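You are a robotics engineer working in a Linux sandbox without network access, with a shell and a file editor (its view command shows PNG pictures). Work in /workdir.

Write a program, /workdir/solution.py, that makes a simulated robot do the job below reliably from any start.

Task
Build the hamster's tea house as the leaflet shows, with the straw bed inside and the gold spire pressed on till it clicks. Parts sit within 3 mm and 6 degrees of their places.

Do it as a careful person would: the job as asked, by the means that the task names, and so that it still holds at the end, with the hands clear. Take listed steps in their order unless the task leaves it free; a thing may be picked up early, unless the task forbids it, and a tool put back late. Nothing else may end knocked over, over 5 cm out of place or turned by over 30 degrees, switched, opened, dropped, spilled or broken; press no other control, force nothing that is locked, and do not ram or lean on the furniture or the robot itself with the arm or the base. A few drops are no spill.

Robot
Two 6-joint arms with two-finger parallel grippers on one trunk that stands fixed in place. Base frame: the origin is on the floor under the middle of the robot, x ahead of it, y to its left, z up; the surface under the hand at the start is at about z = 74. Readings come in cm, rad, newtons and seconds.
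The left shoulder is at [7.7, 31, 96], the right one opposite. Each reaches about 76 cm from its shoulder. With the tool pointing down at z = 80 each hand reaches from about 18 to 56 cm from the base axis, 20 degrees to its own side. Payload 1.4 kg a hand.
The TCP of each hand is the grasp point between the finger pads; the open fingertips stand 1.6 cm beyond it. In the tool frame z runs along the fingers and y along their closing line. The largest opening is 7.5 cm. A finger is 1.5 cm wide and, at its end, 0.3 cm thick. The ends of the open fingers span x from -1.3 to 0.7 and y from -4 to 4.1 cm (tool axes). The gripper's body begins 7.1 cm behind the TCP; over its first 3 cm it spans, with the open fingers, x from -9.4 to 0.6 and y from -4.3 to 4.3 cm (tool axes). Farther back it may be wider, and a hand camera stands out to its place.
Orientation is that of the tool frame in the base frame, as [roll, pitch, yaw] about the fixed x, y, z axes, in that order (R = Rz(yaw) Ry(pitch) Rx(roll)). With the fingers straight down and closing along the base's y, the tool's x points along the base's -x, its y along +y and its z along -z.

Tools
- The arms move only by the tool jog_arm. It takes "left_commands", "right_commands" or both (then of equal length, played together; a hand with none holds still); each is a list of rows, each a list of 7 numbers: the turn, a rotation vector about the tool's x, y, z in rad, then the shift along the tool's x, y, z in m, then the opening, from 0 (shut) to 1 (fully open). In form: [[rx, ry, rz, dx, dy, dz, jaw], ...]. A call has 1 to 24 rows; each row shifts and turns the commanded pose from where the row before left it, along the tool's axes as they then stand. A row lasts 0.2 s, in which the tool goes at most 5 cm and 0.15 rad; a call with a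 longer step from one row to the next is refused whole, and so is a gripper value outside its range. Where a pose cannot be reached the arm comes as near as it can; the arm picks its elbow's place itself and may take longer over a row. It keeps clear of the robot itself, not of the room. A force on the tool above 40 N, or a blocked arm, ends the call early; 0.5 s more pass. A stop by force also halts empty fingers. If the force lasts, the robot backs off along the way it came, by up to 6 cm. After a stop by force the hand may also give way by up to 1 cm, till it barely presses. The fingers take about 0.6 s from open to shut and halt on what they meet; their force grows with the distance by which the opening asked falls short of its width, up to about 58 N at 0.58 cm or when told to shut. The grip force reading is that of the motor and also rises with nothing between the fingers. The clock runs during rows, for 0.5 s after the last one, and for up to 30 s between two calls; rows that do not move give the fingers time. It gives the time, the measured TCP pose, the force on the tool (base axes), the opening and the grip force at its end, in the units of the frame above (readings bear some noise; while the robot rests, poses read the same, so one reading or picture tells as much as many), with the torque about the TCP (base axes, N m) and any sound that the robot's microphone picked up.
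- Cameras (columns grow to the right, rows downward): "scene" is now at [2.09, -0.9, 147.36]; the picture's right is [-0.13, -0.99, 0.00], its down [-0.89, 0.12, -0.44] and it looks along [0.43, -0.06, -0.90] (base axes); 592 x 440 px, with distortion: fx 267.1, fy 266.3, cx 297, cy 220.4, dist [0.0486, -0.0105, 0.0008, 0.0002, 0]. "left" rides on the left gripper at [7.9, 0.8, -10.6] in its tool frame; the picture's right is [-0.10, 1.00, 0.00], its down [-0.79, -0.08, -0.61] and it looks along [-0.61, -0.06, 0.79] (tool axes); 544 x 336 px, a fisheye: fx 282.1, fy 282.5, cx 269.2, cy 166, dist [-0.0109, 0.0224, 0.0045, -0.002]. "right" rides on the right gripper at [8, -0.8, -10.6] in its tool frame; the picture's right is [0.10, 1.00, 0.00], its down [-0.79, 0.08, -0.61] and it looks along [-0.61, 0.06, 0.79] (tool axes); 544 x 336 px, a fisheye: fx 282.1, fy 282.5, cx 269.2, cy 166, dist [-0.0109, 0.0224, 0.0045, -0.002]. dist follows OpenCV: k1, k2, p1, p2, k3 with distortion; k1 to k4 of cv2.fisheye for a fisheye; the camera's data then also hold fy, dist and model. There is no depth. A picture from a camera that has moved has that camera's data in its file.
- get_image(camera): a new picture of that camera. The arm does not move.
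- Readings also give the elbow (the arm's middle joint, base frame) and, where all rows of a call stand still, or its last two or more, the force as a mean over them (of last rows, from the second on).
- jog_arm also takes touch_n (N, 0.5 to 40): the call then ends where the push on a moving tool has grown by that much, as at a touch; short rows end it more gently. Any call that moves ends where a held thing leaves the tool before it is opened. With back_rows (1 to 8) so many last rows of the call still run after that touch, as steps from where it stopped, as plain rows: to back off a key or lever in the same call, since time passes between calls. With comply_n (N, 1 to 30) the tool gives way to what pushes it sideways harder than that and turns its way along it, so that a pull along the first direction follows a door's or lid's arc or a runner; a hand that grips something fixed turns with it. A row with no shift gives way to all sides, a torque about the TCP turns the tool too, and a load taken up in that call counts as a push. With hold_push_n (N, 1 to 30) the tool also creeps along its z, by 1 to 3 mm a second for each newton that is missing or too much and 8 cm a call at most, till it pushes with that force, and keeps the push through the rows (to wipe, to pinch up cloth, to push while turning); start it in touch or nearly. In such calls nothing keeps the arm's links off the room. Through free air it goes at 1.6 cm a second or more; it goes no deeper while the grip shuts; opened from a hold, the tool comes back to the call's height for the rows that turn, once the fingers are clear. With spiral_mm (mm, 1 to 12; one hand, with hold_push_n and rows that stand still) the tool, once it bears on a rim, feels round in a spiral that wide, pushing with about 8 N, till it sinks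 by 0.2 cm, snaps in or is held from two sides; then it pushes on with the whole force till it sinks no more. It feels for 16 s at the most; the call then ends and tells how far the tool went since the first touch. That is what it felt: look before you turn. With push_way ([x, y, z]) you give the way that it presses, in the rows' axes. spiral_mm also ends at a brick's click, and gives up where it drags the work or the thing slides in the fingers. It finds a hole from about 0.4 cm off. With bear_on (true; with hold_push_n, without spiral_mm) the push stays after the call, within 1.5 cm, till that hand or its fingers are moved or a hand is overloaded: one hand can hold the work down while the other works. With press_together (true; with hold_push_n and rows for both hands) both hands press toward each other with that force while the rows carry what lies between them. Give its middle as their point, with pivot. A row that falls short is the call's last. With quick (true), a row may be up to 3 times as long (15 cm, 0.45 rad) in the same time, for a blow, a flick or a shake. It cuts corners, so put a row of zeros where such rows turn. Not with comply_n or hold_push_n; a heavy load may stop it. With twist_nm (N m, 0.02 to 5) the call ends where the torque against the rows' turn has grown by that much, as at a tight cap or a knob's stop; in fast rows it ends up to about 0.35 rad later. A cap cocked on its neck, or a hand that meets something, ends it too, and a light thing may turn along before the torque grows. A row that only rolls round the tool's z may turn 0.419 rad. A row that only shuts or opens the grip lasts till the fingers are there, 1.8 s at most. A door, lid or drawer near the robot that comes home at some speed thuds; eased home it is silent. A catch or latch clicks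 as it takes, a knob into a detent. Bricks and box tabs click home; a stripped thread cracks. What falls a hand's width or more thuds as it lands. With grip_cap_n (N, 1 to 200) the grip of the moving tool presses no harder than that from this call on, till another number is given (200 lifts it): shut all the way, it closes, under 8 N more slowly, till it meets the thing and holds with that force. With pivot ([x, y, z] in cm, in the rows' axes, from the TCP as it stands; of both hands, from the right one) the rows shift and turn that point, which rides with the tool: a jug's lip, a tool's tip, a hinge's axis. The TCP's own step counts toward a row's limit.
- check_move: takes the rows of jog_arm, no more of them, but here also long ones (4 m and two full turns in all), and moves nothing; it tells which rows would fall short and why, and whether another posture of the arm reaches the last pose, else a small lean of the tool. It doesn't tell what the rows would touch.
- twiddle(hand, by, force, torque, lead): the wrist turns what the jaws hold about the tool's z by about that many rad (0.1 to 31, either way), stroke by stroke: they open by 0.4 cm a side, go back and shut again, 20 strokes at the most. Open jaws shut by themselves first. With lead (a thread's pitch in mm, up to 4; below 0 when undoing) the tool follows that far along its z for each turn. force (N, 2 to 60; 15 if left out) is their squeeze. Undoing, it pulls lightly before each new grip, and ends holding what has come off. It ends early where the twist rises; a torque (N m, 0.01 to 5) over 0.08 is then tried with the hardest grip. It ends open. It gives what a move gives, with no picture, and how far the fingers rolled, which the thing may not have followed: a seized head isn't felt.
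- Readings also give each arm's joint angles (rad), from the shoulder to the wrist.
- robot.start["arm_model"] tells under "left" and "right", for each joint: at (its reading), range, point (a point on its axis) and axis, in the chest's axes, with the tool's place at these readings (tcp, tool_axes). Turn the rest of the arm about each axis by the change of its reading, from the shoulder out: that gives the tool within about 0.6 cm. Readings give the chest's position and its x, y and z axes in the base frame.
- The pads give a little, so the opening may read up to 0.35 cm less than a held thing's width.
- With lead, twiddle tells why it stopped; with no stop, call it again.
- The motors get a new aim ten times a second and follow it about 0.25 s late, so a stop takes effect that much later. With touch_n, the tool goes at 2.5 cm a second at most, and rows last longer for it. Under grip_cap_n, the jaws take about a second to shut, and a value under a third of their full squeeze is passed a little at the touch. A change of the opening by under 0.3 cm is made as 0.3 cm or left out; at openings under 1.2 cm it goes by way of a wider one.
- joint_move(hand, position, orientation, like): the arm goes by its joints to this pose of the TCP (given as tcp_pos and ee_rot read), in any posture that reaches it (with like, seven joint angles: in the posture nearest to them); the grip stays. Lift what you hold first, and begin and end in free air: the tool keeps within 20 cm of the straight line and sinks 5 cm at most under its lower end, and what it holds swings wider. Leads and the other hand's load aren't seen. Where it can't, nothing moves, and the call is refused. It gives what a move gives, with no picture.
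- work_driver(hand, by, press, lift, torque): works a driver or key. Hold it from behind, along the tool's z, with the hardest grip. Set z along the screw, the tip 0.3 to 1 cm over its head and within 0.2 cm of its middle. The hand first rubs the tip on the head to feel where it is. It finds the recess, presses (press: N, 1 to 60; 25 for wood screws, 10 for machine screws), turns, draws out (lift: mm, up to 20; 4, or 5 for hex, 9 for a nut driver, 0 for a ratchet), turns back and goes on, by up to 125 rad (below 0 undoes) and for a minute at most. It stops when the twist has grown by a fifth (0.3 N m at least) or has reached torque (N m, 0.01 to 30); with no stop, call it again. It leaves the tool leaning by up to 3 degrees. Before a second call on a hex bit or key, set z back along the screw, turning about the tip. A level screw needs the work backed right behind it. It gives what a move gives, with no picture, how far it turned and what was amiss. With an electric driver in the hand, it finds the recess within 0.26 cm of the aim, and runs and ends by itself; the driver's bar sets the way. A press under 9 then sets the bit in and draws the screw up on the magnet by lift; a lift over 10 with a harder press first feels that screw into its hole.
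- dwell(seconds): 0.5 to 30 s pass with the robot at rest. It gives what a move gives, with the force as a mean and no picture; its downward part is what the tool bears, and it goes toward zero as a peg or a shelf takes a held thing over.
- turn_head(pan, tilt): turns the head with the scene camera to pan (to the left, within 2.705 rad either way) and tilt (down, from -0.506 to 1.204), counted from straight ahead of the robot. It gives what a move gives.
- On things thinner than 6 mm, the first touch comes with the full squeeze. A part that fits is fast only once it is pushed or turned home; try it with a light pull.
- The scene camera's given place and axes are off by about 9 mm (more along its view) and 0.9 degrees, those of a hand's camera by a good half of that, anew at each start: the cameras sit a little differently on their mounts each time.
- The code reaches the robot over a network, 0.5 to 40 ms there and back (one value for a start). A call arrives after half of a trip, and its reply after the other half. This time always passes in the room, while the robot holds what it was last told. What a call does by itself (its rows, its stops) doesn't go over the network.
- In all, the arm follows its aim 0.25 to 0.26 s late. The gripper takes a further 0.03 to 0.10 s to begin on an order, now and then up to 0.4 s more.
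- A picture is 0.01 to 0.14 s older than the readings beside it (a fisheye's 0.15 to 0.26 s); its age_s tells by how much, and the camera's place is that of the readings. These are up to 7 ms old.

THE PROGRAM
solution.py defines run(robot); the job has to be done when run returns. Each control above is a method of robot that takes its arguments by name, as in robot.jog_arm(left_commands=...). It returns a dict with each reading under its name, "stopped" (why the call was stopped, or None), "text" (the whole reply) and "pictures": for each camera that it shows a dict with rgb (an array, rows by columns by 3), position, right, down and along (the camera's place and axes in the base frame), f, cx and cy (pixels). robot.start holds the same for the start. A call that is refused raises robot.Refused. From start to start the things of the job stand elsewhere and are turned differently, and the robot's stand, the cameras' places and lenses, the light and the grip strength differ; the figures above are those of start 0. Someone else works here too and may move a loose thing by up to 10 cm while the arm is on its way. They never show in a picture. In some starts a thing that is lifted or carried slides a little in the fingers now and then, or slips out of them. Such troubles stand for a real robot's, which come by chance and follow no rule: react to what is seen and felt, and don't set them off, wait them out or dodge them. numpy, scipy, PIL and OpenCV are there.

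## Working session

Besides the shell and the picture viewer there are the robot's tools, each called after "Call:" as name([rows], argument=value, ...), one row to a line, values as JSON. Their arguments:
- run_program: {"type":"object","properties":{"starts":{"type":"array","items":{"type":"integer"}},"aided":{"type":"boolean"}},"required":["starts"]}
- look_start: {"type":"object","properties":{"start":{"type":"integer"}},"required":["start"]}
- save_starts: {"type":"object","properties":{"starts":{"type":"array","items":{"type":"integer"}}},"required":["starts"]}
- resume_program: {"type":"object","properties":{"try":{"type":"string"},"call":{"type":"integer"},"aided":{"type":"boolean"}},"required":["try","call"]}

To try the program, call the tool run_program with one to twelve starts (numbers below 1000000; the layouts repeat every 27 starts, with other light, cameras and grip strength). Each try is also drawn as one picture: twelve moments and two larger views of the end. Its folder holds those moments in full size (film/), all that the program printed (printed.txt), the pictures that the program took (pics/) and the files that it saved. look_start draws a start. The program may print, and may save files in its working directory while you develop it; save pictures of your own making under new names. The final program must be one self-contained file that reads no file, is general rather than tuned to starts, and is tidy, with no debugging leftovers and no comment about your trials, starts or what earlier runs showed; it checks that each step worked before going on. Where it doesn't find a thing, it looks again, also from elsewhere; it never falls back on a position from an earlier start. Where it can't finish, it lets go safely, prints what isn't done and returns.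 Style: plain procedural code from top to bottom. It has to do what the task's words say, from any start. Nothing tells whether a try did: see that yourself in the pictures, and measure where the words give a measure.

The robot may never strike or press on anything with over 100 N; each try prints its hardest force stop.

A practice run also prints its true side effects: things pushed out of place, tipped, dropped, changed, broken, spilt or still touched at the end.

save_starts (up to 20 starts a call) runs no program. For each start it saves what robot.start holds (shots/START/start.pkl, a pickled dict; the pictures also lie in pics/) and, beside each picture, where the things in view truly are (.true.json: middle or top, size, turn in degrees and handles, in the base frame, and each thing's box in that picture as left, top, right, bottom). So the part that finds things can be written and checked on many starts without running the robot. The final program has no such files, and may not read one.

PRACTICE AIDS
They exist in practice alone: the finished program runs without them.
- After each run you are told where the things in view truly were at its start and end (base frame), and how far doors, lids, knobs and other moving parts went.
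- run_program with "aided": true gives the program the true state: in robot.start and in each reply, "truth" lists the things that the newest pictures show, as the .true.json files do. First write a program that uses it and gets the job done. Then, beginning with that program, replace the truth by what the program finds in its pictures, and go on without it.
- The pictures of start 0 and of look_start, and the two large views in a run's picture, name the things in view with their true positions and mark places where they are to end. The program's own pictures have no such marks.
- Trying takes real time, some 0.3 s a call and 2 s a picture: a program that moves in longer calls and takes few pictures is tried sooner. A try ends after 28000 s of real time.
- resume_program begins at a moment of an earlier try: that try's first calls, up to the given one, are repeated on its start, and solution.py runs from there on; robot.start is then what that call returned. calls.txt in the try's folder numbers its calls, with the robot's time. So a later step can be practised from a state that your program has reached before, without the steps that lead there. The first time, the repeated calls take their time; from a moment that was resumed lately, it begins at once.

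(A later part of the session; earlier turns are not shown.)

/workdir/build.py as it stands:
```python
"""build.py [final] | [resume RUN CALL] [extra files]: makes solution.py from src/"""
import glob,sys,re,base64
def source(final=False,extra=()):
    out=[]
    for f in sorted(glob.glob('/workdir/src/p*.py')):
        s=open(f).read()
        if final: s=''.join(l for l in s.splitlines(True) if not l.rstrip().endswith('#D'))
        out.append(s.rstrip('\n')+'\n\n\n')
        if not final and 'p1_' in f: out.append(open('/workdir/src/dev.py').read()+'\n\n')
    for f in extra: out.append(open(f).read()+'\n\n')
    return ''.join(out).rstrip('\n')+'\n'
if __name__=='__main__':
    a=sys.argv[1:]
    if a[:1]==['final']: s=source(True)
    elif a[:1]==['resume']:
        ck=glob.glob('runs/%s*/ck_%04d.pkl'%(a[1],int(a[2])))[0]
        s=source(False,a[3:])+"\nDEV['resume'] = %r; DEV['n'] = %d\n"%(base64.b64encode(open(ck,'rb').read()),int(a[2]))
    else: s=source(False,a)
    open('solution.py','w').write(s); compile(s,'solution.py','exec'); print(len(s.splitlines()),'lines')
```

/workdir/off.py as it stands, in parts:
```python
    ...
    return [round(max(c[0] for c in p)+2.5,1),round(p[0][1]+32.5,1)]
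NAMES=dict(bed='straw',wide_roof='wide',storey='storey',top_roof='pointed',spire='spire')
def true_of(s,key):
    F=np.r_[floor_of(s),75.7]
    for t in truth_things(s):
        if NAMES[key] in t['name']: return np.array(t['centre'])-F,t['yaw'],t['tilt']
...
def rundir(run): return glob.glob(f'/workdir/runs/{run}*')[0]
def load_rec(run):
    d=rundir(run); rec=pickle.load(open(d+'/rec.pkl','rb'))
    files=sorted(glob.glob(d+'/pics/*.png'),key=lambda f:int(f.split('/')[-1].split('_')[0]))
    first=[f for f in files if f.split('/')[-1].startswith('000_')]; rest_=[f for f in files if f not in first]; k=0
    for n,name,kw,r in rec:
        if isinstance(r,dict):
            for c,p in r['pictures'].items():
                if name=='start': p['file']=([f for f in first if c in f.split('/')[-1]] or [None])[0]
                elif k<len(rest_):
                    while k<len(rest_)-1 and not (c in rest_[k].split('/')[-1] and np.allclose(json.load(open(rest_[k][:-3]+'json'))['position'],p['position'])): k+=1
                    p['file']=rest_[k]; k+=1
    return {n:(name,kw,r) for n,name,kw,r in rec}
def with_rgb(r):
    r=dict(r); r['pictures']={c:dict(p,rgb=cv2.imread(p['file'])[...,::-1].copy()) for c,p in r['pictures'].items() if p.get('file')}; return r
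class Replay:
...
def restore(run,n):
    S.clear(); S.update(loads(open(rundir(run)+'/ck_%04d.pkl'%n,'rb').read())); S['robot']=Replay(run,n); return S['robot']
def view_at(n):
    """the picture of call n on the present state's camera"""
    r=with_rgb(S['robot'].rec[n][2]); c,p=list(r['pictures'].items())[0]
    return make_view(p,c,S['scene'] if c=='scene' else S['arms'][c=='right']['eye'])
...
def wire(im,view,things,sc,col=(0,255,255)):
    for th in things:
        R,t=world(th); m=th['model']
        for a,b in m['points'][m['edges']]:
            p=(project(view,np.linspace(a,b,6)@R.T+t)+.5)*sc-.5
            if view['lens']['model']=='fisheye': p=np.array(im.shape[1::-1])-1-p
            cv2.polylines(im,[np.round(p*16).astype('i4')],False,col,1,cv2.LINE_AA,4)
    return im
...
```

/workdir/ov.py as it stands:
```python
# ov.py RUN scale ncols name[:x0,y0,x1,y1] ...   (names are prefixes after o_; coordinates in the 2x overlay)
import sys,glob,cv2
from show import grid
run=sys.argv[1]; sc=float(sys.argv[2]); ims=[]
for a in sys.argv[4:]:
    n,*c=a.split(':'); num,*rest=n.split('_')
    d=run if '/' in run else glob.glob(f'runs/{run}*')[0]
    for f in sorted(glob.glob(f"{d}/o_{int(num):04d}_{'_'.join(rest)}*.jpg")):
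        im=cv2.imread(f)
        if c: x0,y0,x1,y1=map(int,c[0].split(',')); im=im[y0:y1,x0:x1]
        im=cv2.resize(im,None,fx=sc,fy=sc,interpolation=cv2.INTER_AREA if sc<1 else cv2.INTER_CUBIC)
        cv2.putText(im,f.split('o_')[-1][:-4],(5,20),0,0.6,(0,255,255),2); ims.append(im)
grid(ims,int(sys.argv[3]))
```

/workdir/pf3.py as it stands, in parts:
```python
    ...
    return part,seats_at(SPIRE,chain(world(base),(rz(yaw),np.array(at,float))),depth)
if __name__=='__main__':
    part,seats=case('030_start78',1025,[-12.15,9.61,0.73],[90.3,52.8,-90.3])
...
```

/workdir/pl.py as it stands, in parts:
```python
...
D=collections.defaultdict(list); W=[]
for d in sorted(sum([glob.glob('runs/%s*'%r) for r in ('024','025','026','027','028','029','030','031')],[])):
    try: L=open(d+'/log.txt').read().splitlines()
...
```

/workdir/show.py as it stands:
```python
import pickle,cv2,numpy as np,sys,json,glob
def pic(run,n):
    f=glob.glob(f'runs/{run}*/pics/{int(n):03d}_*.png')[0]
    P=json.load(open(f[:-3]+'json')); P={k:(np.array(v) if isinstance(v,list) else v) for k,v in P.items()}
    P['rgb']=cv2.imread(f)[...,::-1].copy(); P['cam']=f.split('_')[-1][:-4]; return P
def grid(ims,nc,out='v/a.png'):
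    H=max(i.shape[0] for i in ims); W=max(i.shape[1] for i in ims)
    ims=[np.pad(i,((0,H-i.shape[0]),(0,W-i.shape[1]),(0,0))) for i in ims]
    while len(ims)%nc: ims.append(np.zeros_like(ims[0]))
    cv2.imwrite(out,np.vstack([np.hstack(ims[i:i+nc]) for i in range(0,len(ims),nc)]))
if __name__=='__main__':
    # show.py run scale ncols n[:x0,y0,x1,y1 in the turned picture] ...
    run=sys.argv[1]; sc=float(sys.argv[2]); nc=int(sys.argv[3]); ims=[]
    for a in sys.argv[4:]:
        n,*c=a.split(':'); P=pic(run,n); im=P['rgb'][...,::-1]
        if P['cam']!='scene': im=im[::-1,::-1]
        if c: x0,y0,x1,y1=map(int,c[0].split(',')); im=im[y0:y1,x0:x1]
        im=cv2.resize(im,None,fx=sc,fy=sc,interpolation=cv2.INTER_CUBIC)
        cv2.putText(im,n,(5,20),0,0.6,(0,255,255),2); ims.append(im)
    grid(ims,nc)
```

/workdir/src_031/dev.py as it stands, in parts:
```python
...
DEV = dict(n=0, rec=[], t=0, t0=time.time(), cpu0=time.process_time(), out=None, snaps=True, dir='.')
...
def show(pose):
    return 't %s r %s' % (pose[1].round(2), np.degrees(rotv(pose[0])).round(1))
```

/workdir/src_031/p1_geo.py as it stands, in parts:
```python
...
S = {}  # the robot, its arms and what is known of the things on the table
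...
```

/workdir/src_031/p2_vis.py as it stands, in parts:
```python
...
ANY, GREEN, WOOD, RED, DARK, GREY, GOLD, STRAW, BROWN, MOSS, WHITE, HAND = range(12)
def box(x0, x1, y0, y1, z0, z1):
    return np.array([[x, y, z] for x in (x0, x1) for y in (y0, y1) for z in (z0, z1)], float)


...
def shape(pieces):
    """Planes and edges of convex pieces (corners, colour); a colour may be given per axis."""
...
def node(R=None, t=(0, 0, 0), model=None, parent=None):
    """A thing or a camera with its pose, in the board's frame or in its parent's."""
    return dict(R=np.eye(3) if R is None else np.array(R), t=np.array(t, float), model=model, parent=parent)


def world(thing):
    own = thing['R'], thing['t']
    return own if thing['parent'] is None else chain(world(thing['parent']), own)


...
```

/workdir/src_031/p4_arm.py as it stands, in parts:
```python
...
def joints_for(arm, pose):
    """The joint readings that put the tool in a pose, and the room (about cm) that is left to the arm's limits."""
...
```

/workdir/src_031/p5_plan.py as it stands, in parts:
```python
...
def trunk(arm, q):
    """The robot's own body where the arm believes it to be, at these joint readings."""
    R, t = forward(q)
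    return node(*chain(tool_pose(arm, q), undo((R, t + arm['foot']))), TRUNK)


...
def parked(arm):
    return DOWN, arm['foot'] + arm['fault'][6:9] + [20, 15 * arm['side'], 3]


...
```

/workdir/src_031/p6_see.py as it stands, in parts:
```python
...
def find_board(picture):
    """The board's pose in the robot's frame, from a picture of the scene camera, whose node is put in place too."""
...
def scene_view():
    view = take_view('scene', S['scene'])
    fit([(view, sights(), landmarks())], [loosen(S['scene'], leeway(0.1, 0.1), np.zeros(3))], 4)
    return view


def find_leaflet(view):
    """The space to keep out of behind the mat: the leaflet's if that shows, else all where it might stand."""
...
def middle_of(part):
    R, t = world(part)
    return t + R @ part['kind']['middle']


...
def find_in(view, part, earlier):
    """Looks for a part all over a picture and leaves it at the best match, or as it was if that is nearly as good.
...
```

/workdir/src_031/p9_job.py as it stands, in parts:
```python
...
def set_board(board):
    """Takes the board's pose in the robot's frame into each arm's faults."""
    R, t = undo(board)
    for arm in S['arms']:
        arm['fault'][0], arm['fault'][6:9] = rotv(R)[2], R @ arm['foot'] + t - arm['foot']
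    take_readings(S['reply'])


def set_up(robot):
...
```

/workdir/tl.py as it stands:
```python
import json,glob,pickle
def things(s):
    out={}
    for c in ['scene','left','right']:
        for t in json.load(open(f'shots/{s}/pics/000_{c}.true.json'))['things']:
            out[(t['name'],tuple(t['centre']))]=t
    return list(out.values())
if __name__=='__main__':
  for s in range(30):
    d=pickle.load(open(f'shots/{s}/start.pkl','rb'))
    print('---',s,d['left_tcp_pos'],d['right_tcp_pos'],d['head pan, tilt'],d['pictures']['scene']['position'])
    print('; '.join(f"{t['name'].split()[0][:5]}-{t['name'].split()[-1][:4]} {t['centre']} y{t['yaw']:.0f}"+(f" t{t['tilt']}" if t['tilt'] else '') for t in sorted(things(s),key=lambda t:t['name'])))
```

View /workdir/v/a.png

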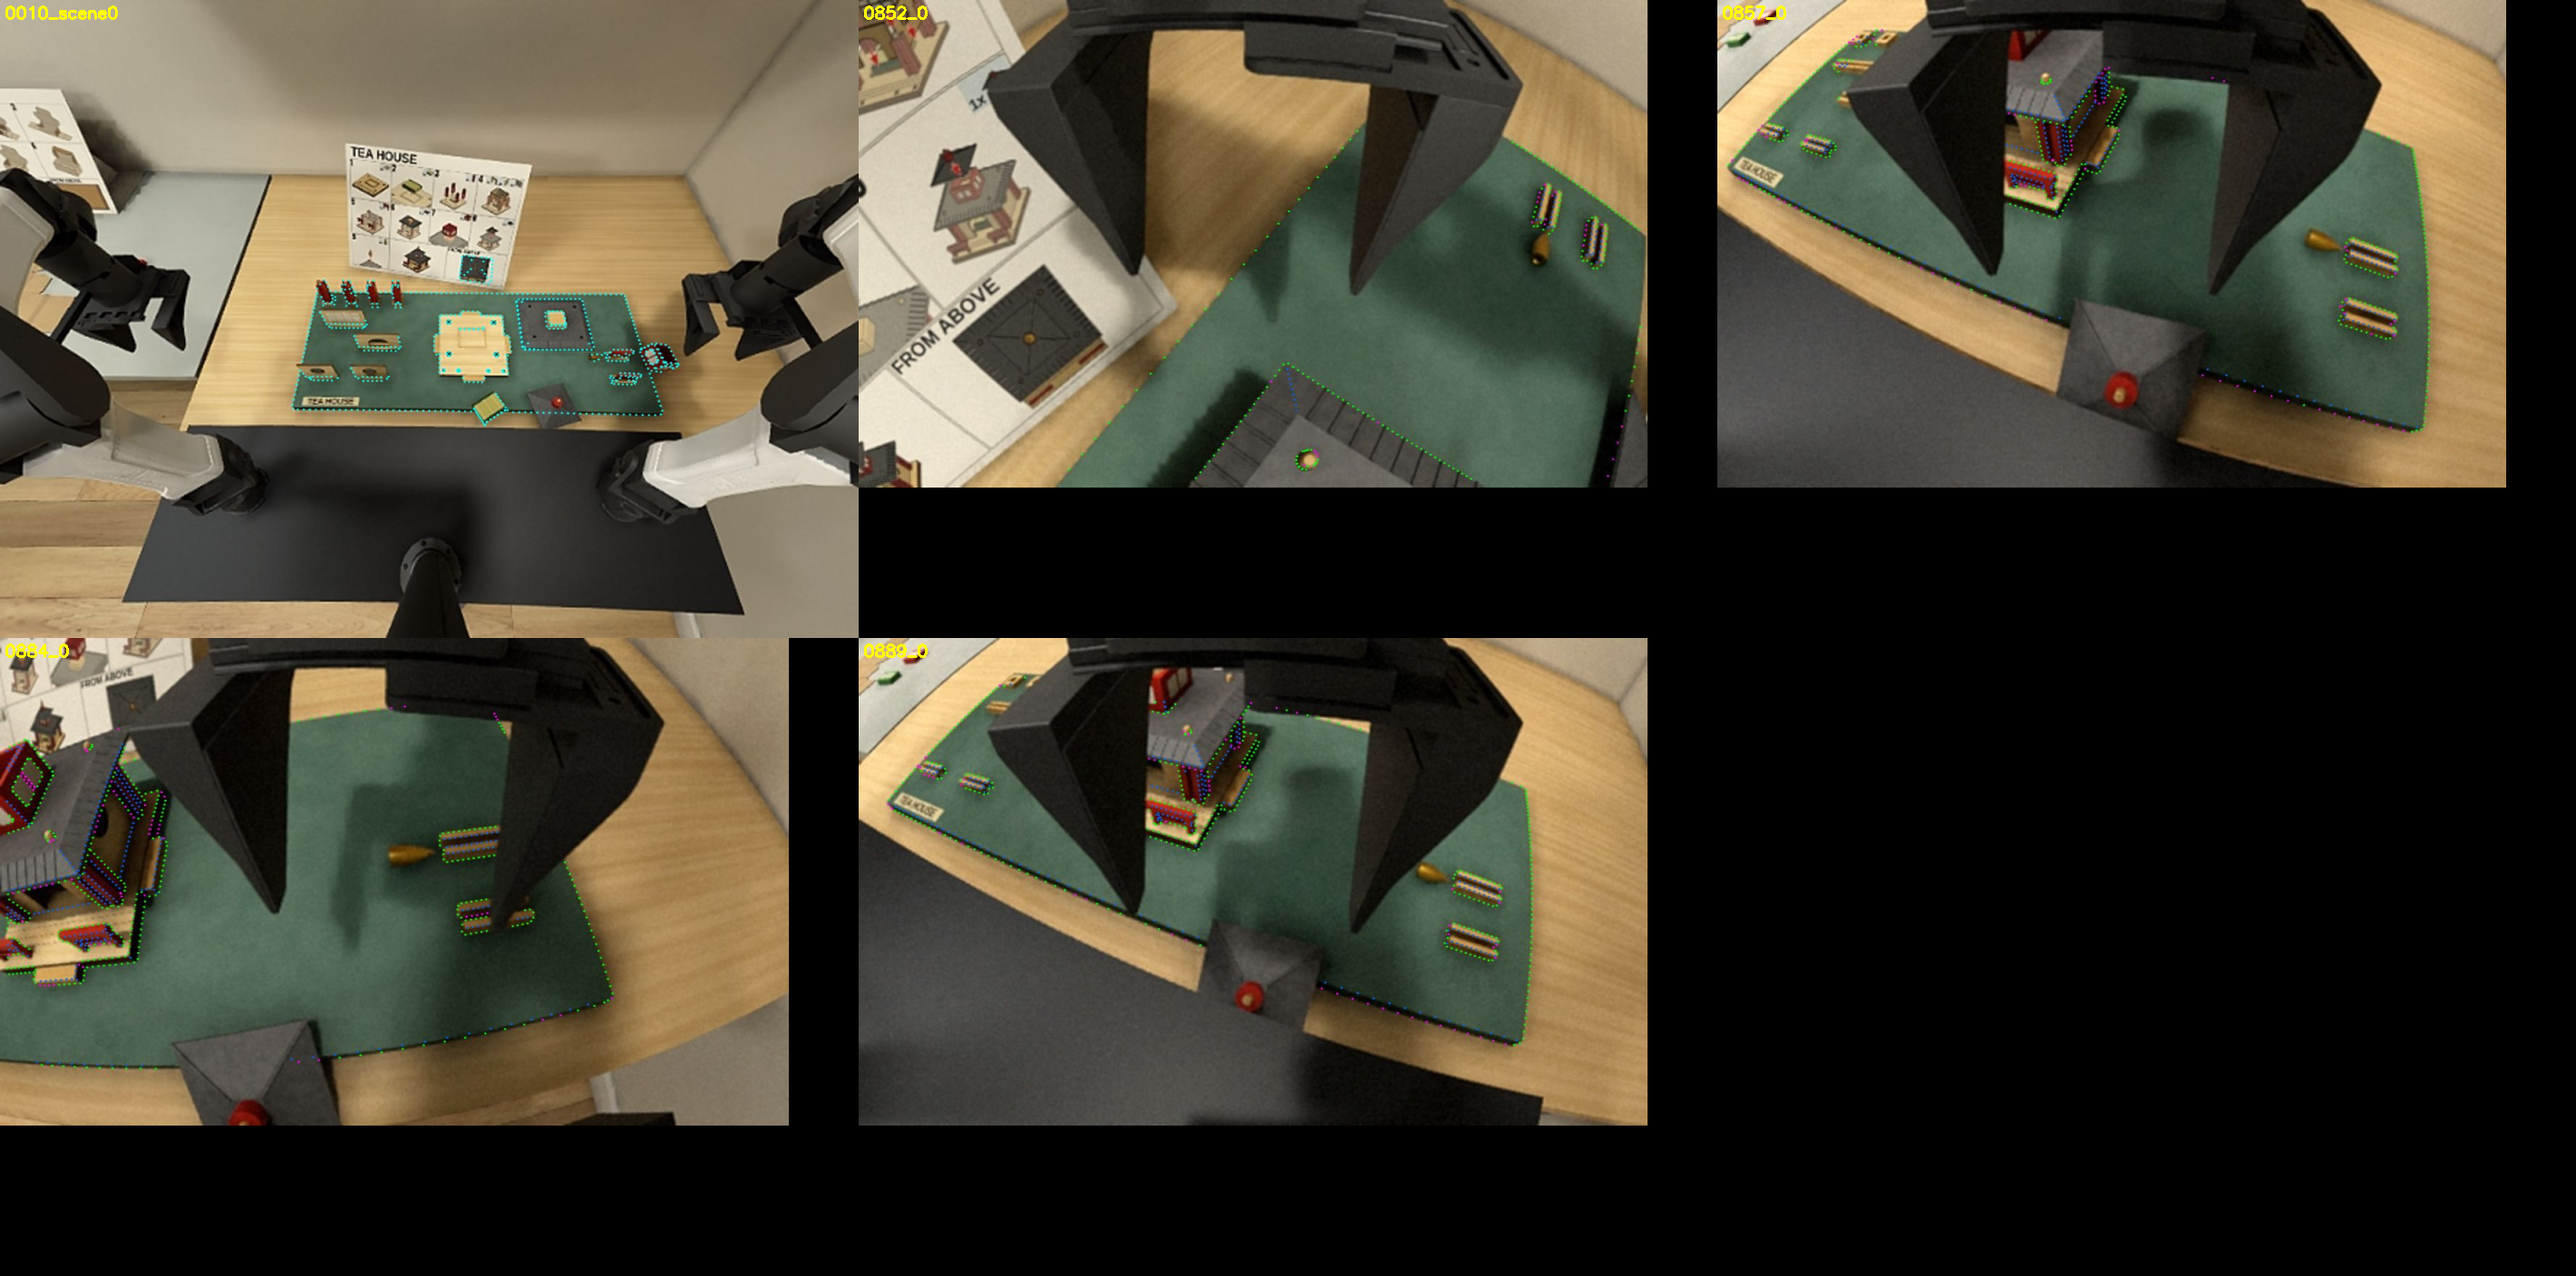

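View /workdir/runs/031_start78/film.png

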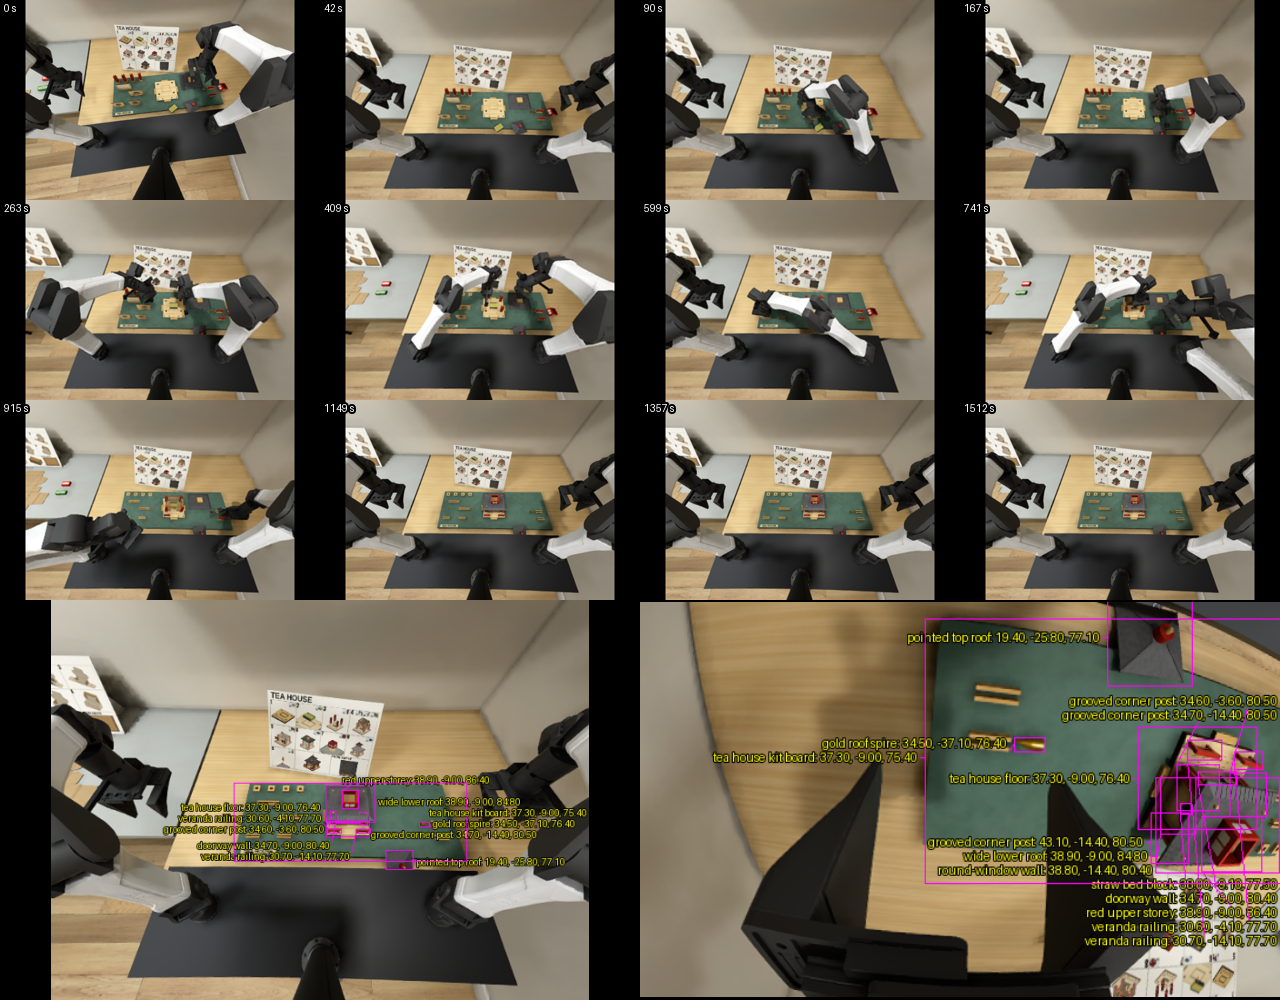

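```bash
cd /workdir; python3 ov.py 031_start78 0.6 3 49_0 58_0 87_0 92_0 95_0 110_0; cat > tr.py <<'E'
from off import *
from scipy.optimize import least_squares
run='031_start78'
looks=pickle.load(open(rundir(run)+'/looks.pkl','rb'))
restore(run,834); arm=S['arms'][1]
body=trunk(arm,parked_q:=joints_for(arm,parked(arm))[0]); print('trunk in board',show(world(body)))
print([ (a['fault'][6:9],a['fault'][0]) for a in S['arms']])
rays=[]
for n,poses,_,_ in looks:
    if n in (10,857,884,889,874,879,869):
        v=view_at(n if n!=10 else [k for k in S['robot'].rec if S['robot'].rec[k][0]=='get_image'][1]); v['parent']=None; v['R'],v['t']=poses[0]
        im=np.clip(v['rgb'],0,255).astype('u1')[...,::-1].copy()
        sc=2; im=cv2.resize(im,None,fx=sc,fy=sc)
        if v['lens']['model']=='fisheye': im=im[::-1,::-1].copy()
        for (x,z),c in (((17.7,91.5),(0,0,255)),((15.7,89.5),(0,255,255)),((15,90),(0,255,0))):
            wire(im,v,[node(body['R'],body['t'],shape([(box(x-8,x,-41,41,z-1,z),ANY)]))],sc,c)
        rays.append(cv2.resize(im,(1000,680)))
cv2.imwrite('v/b.png',np.vstack([np.hstack(rays[:2]),np.hstack(rays[-2:])]))
E
python3 tr.py
```

```text
trunk in board t [-35.99  11.97 -74.9 ] r [ 0.5  0.9 -4. ]
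[(array([-36.95,   8.91, -75.95]), np.float64(0.0028706780036526513)), (array([-36.85,   8.98, -75.82]), np.float64(-0.008590519306690173))]
```

View /workdir/v/a.png

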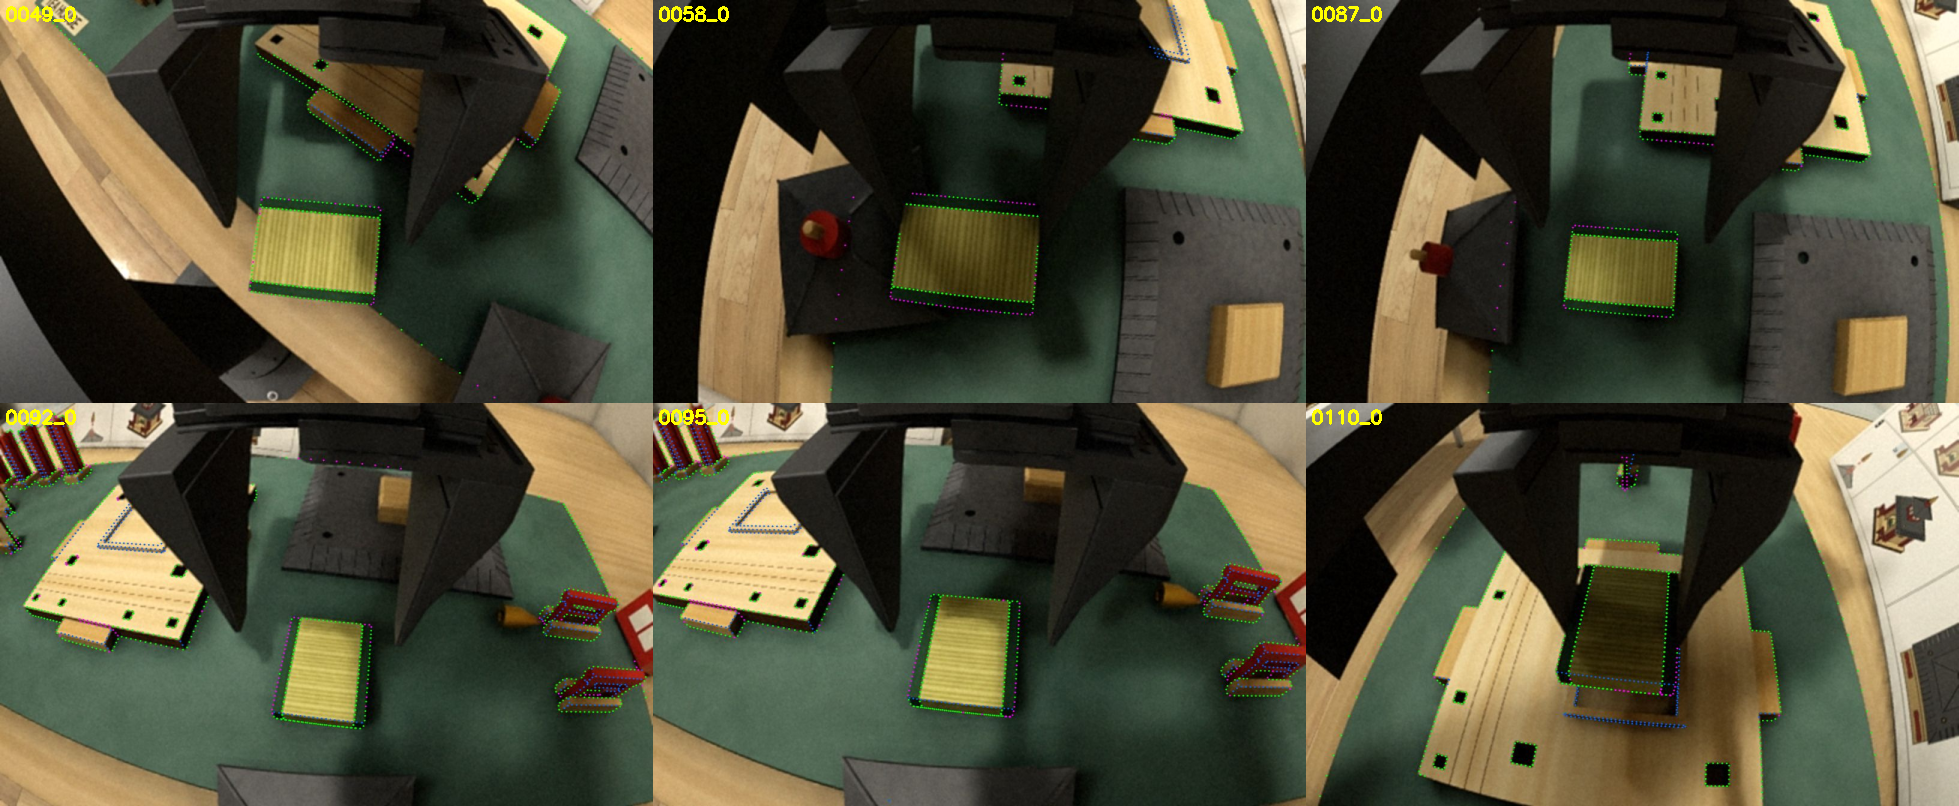

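View /workdir/v/b.png

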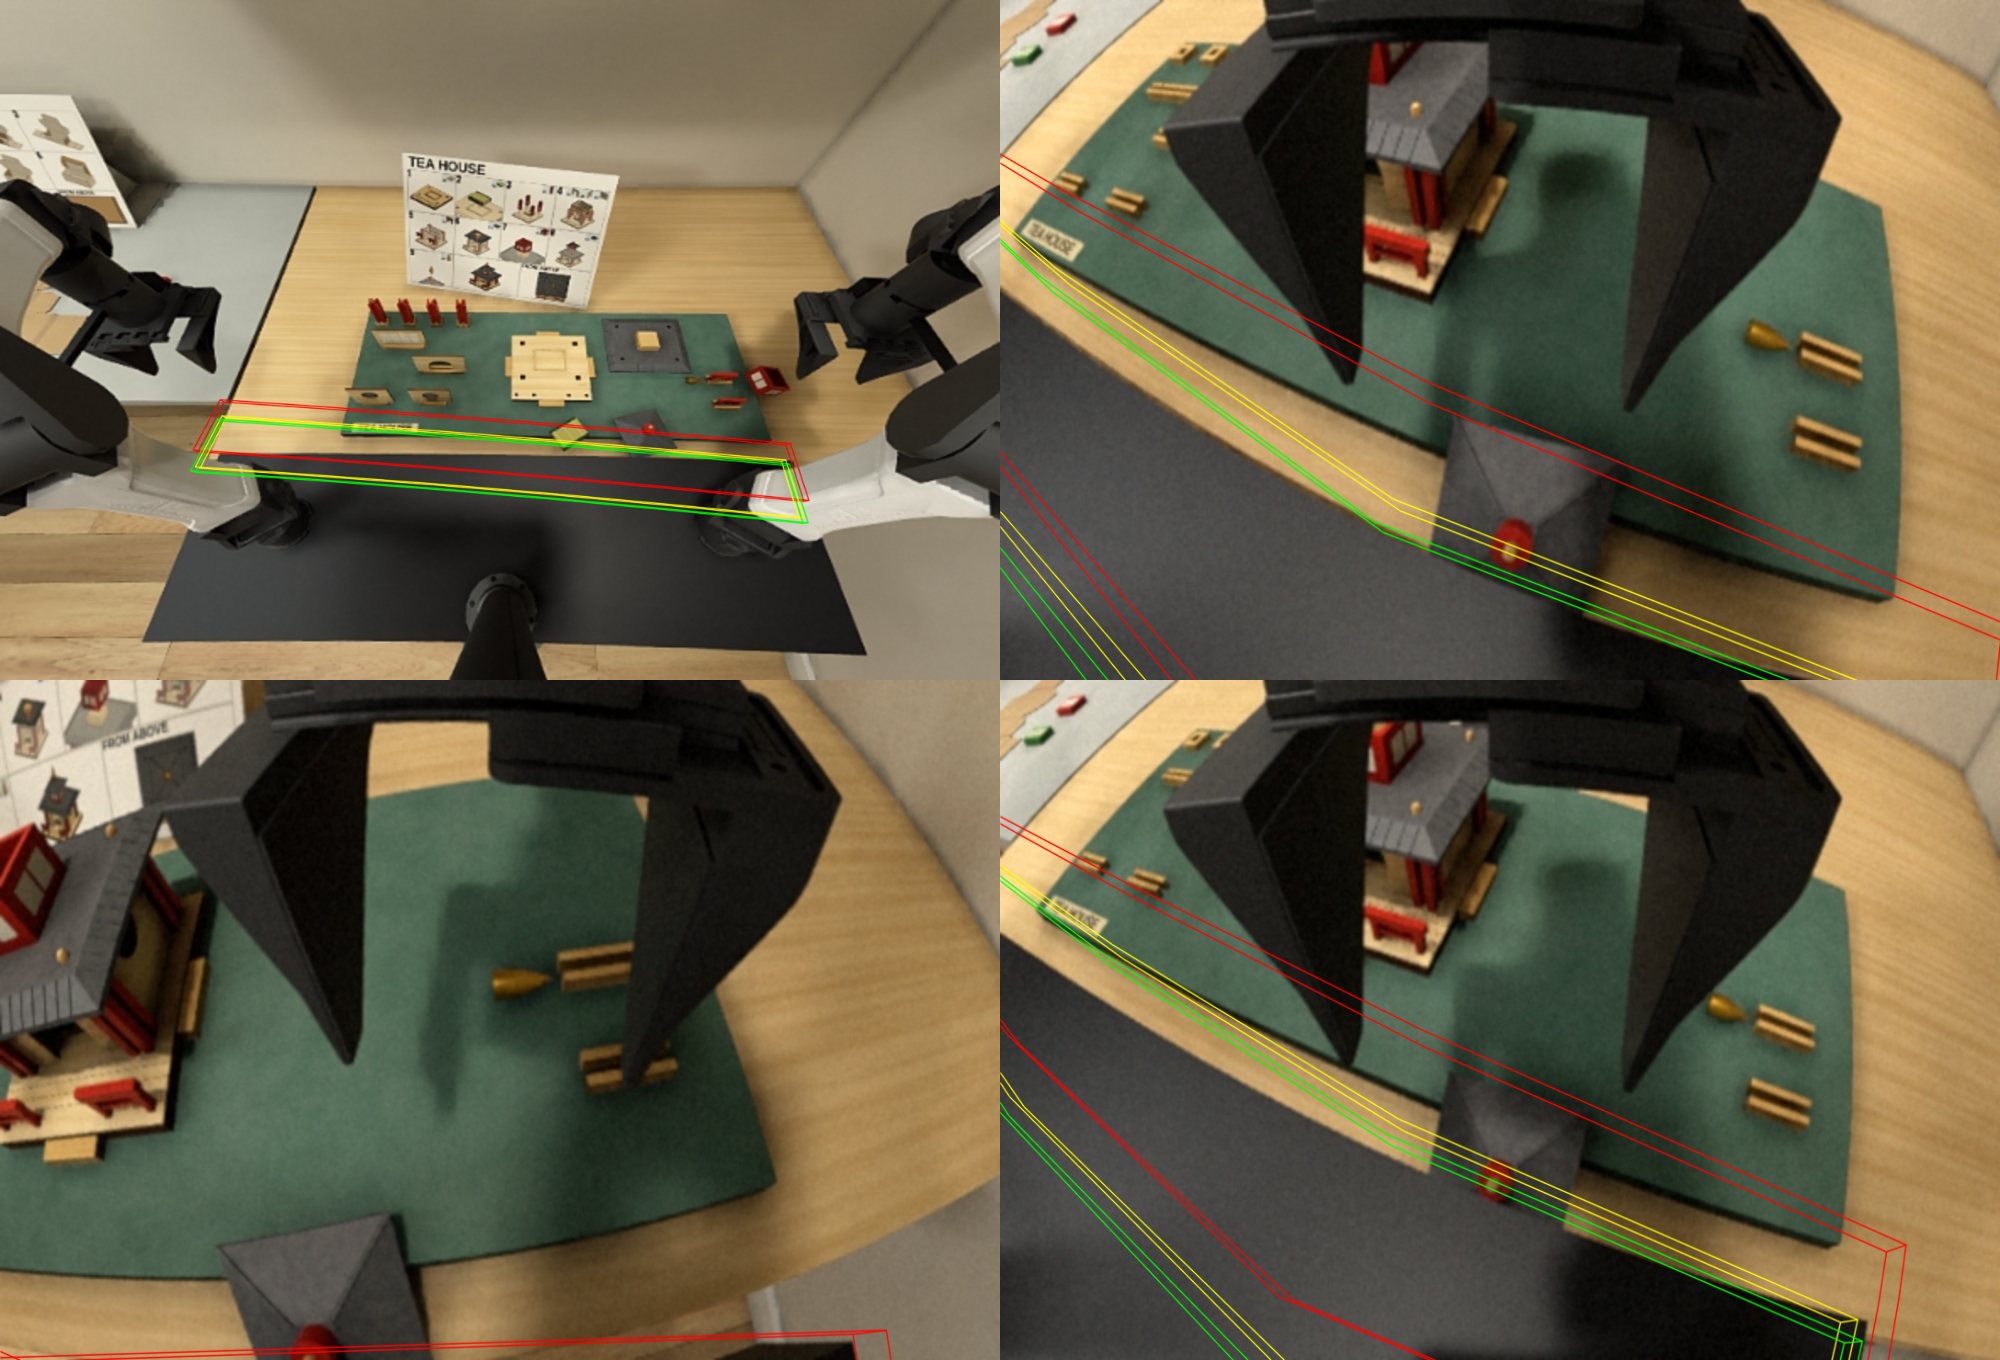

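```bash
cd /workdir; cat ed.py | head -30; grep -h "leaflet" runs/0{28,29,30,31}*/log.txt | awk '{print $3}' | sort -n | tr '\n' ' '; cat > sv.py <<'E'
from off import *
def survey_only(run):
    S.clear(); robot=Replay(run); set_up(robot)
    ims=[k for k in robot.rec if robot.rec[k][0]=='get_image']
    board=find_board(with_rgb(robot.rec[ims[0]][2])['pictures']['scene']); S['reply']=robot.rec[ims[1]][2] if 'left_ee_rot' in robot.rec[ims[1]][2] else robot.rec[ims[0]-1][2]
    set_board(board); DEV['n']=ims[1]-1
    view=scene_view(); find_leaflet(view)
    out=[]
    s=int(run.split('start')[1])%27
    for name in ('wide_roof', 'top_roof', 'storey', 'bed', 'spire'):
        part=S['parts'][name][0]
        before=part['R'],part['t']; m=find_in(view,part,())
        tr=true_of(s,name)
        err=np.linalg.norm((middle_of(part)-tr[0])[:2]) if tr else -1
        if m>0.4: part['lost']=False
        else: part['R'],part['t']=before
        out.append('%s %.2f %s'%(name[:4],m,'%.1f'%err+('!!' if err>1.5 and m>0.4 else '??' if err>1.5 else '  ')))
    print(run,s,' | '.join(out),flush=True)
if __name__=='__main__':
    runs=[d.split('/')[-1] for d in sorted(sum([glob.glob('runs/%s*'%r) for r in ('024','028','029','030','031')],[]))]
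    seen=set(); keep=[]
    for r in runs:
        if r.split('start')[1] not in seen: seen.add(r.split('start')[1]); keep.append(r)
    for r in keep[int(sys.argv[1])::2]:
        try: survey_only(r)
        except Exception as e: print(r,'ERR',repr(e))
E
(python3 sv.py 0 > a1.txt 2>&1 & python3 sv.py 1 > a2.txt 2>&1; wait); cat a1.txt a2.txt > sv0.txt; cat sv0.txt
```

```text
def edit(name):
    import glob
    return E(glob.glob('/workdir/src/%s*.py'%name)[0])
class E:
    def __init__(s,p): s.p=p; s.s=open(p).read()
    def sub(s,a,b):
        assert s.s.count(a)==1,(s.s.count(a),a); s.s=s.s.replace(a,b); return s.save()
    def span(s,a,b,new):
        i=s.s.index(a); j=s.s.index(b,i+1) if b else len(s.s); s.s=s.s[:i]+new+s.s[j:]; return s.save()
    def func(s,name,new):
        import re
        m=re.search(r'^def %s\(.*?(?=^\S|\Z)'%name,s.s,re.S|re.M) if False else None
        i=s.s.index('def %s('%name); lines=s.s[i:].split('\n'); k=1
        while k<len(lines) and (lines[k]=='' or lines[k][0]==' '): k+=1
        s.s=s.s[:i]+(new.strip('\n')+'\n\n\n' if new else '')+'\n'.join(lines[k:]); return s.save()
    def save(s): open(s.p,'w').write(s.s); return s
0.88 0.88 0.90 0.90 0.90 0.95 0.95 0.96 0.96 0.96 0.96 0.97 0.97 0.97 0.97 0.97 0.97 0.97 0.97 0.98 0.98 0.98 0.98 0.98 0.98 0.98 0.98 0.98 0.98 0.98 0.98 0.98 0.98 0.98 0.98 0.98 0.98 0.98 0.98 0.98 0.98 0.98 0.98 0.98 0.98 0.98 0.98 0.98 024_start60 6 wide 0.78 1.0   | top_ 0.77 0.5   | stor 0.74 0.6   | bed 0.56 1.1   | spir 0.00 29.6??
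028_start100 19 wide 0.75 0.8   | top_ 0.80 0.1   | stor 0.70 0.1   | bed 0.64 0.0   | spir 0.48 1.0  
028_start118 10 wide 0.71 0.5   | top_ 0.75 0.4   | stor 0.67 0.6   | bed 0.44 1.4   | spir 0.38 0.4  
028_start58 4 wide 0.75 0.1   | top_ 0.87 0.1   | stor 0.79 0.1   | bed 0.57 0.3   | spir 0.37 0.7  
028_start65 11 wide 0.70 0.9   | top_ 0.82 0.2   | stor 0.62 0.3   | bed 0.55 0.6   | spir 0.15 0.9  
028_start78 24 wide 0.85 0.1   | top_ 0.47 40.3!! | stor 0.85 0.1   | bed 0.63 0.7   | spir 0.46 0.3  
028_start90 9 wide 0.54 24.7!! | top_ 0.89 0.1   | stor 0.85 0.1   | bed 0.54 0.3   | spir 0.55 0.1  
029_start14 14 wide 0.39 2.4?? | top_ 0.53 0.0   | stor 0.66 0.1   | bed 0.46 1.0   | spir 0.00 27.0??
029_start16 16 wide 0.75 0.1   | top_ 0.83 0.0   | stor 0.79 0.0   | bed 0.64 0.2   | spir 0.47 0.7  
029_start20 20 wide 0.88 0.1   | top_ 0.80 0.2   | stor 0.86 0.1   | bed 0.56 0.1   | spir 0.35 0.9  
029_start23 23 wide 0.71 0.8   | top_ 0.77 0.1   | stor 0.75 0.0   | bed 0.72 0.1   | spir 0.51 0.1  
029_start26 26 wide 0.64 1.0   | top_ 0.78 0.7   | stor 0.71 0.6   | bed 0.58 0.6   | spir 0.40 1.4  
030_start87 6 wide 0.80 0.9   | top_ 0.82 0.3   | stor 0.77 0.4   | bed 0.51 0.4   | spir 0.48 1.1  
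031_start108 0 wide 0.78 0.1   | top_ 0.81 0.1   | stor 0.84 0.1   | bed 0.65 0.0   | spir 0.57 0.1  
031_start141 6 wide 0.75 0.1   | top_ 0.75 0.3   | stor 0.63 0.1   | bed 0.48 0.6   | spir 0.00 29.6??
024_start73 19 wide 0.73 0.9   | top_ 0.78 0.1   | stor 0.69 0.2   | bed 0.58 0.0   | spir 0.41 0.6  
028_start114 6 wide 0.79 0.8   | top_ 0.77 0.2   | stor 0.74 0.1   | bed 0.49 0.1   | spir 0.00 29.6??
028_start55 1 wide 0.75 0.2   | top_ 0.89 0.1   | stor 0.86 0.1   | bed 0.52 0.9   | spir 0.59 1.4  
028_start62 8 wide 0.77 0.0   | top_ 0.84 0.1   | stor 0.71 0.1   | bed 0.64 0.1   | spir 0.00 40.7??
028_start75 21 wide 0.73 0.4   | top_ 0.78 0.1   | stor 0.71 0.3   | bed 0.53 0.6   | spir 0.47 1.8!!
028_start83 2 wide 0.72 0.1   | top_ 0.86 0.1   | stor 0.77 0.1   | bed 0.54 0.3   | spir 0.00 13.6??
028_start94 13 wide 0.76 0.1   | top_ 0.90 0.1   | stor 0.85 0.2   | bed 0.70 0.2   | spir 0.53 1.2  
029_start15 15 wide 0.78 0.4   | top_ 0.71 0.1   | stor 0.62 0.1   | bed 0.61 0.4   | spir 0.00 27.6??
029_start17 17 wide 0.76 0.1   | top_ 0.80 0.1   | stor 0.60 0.4   | bed 0.65 0.2   | spir 0.00 13.9??
029_start22 22 wide 0.76 0.2   | top_ 0.85 0.4   | stor 0.63 0.3   | bed 0.47 0.7   | spir 0.55 0.6  
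029_start25 25 wide 0.67 0.1   | top_ 0.72 0.2   | stor 0.65 0.2   | bed 0.49 0.4   | spir 0.00 11.9??
030_start54 0 wide 0.81 0.8   | top_ 0.77 0.5   | stor 0.82 0.8   | bed 0.66 0.5   | spir 0.55 0.8  
031_start105 24 wide 0.84 0.1   | top_ 0.48 41.1!! | stor 0.86 0.1   | bed 0.63 0.6   | spir 0.44 0.3  
031_start129 21 wide 0.79 0.2   | top_ 0.82 0.1   | stor 0.77 0.1   | bed 0.54 0.2   | spir 0.58 2.0!!
```

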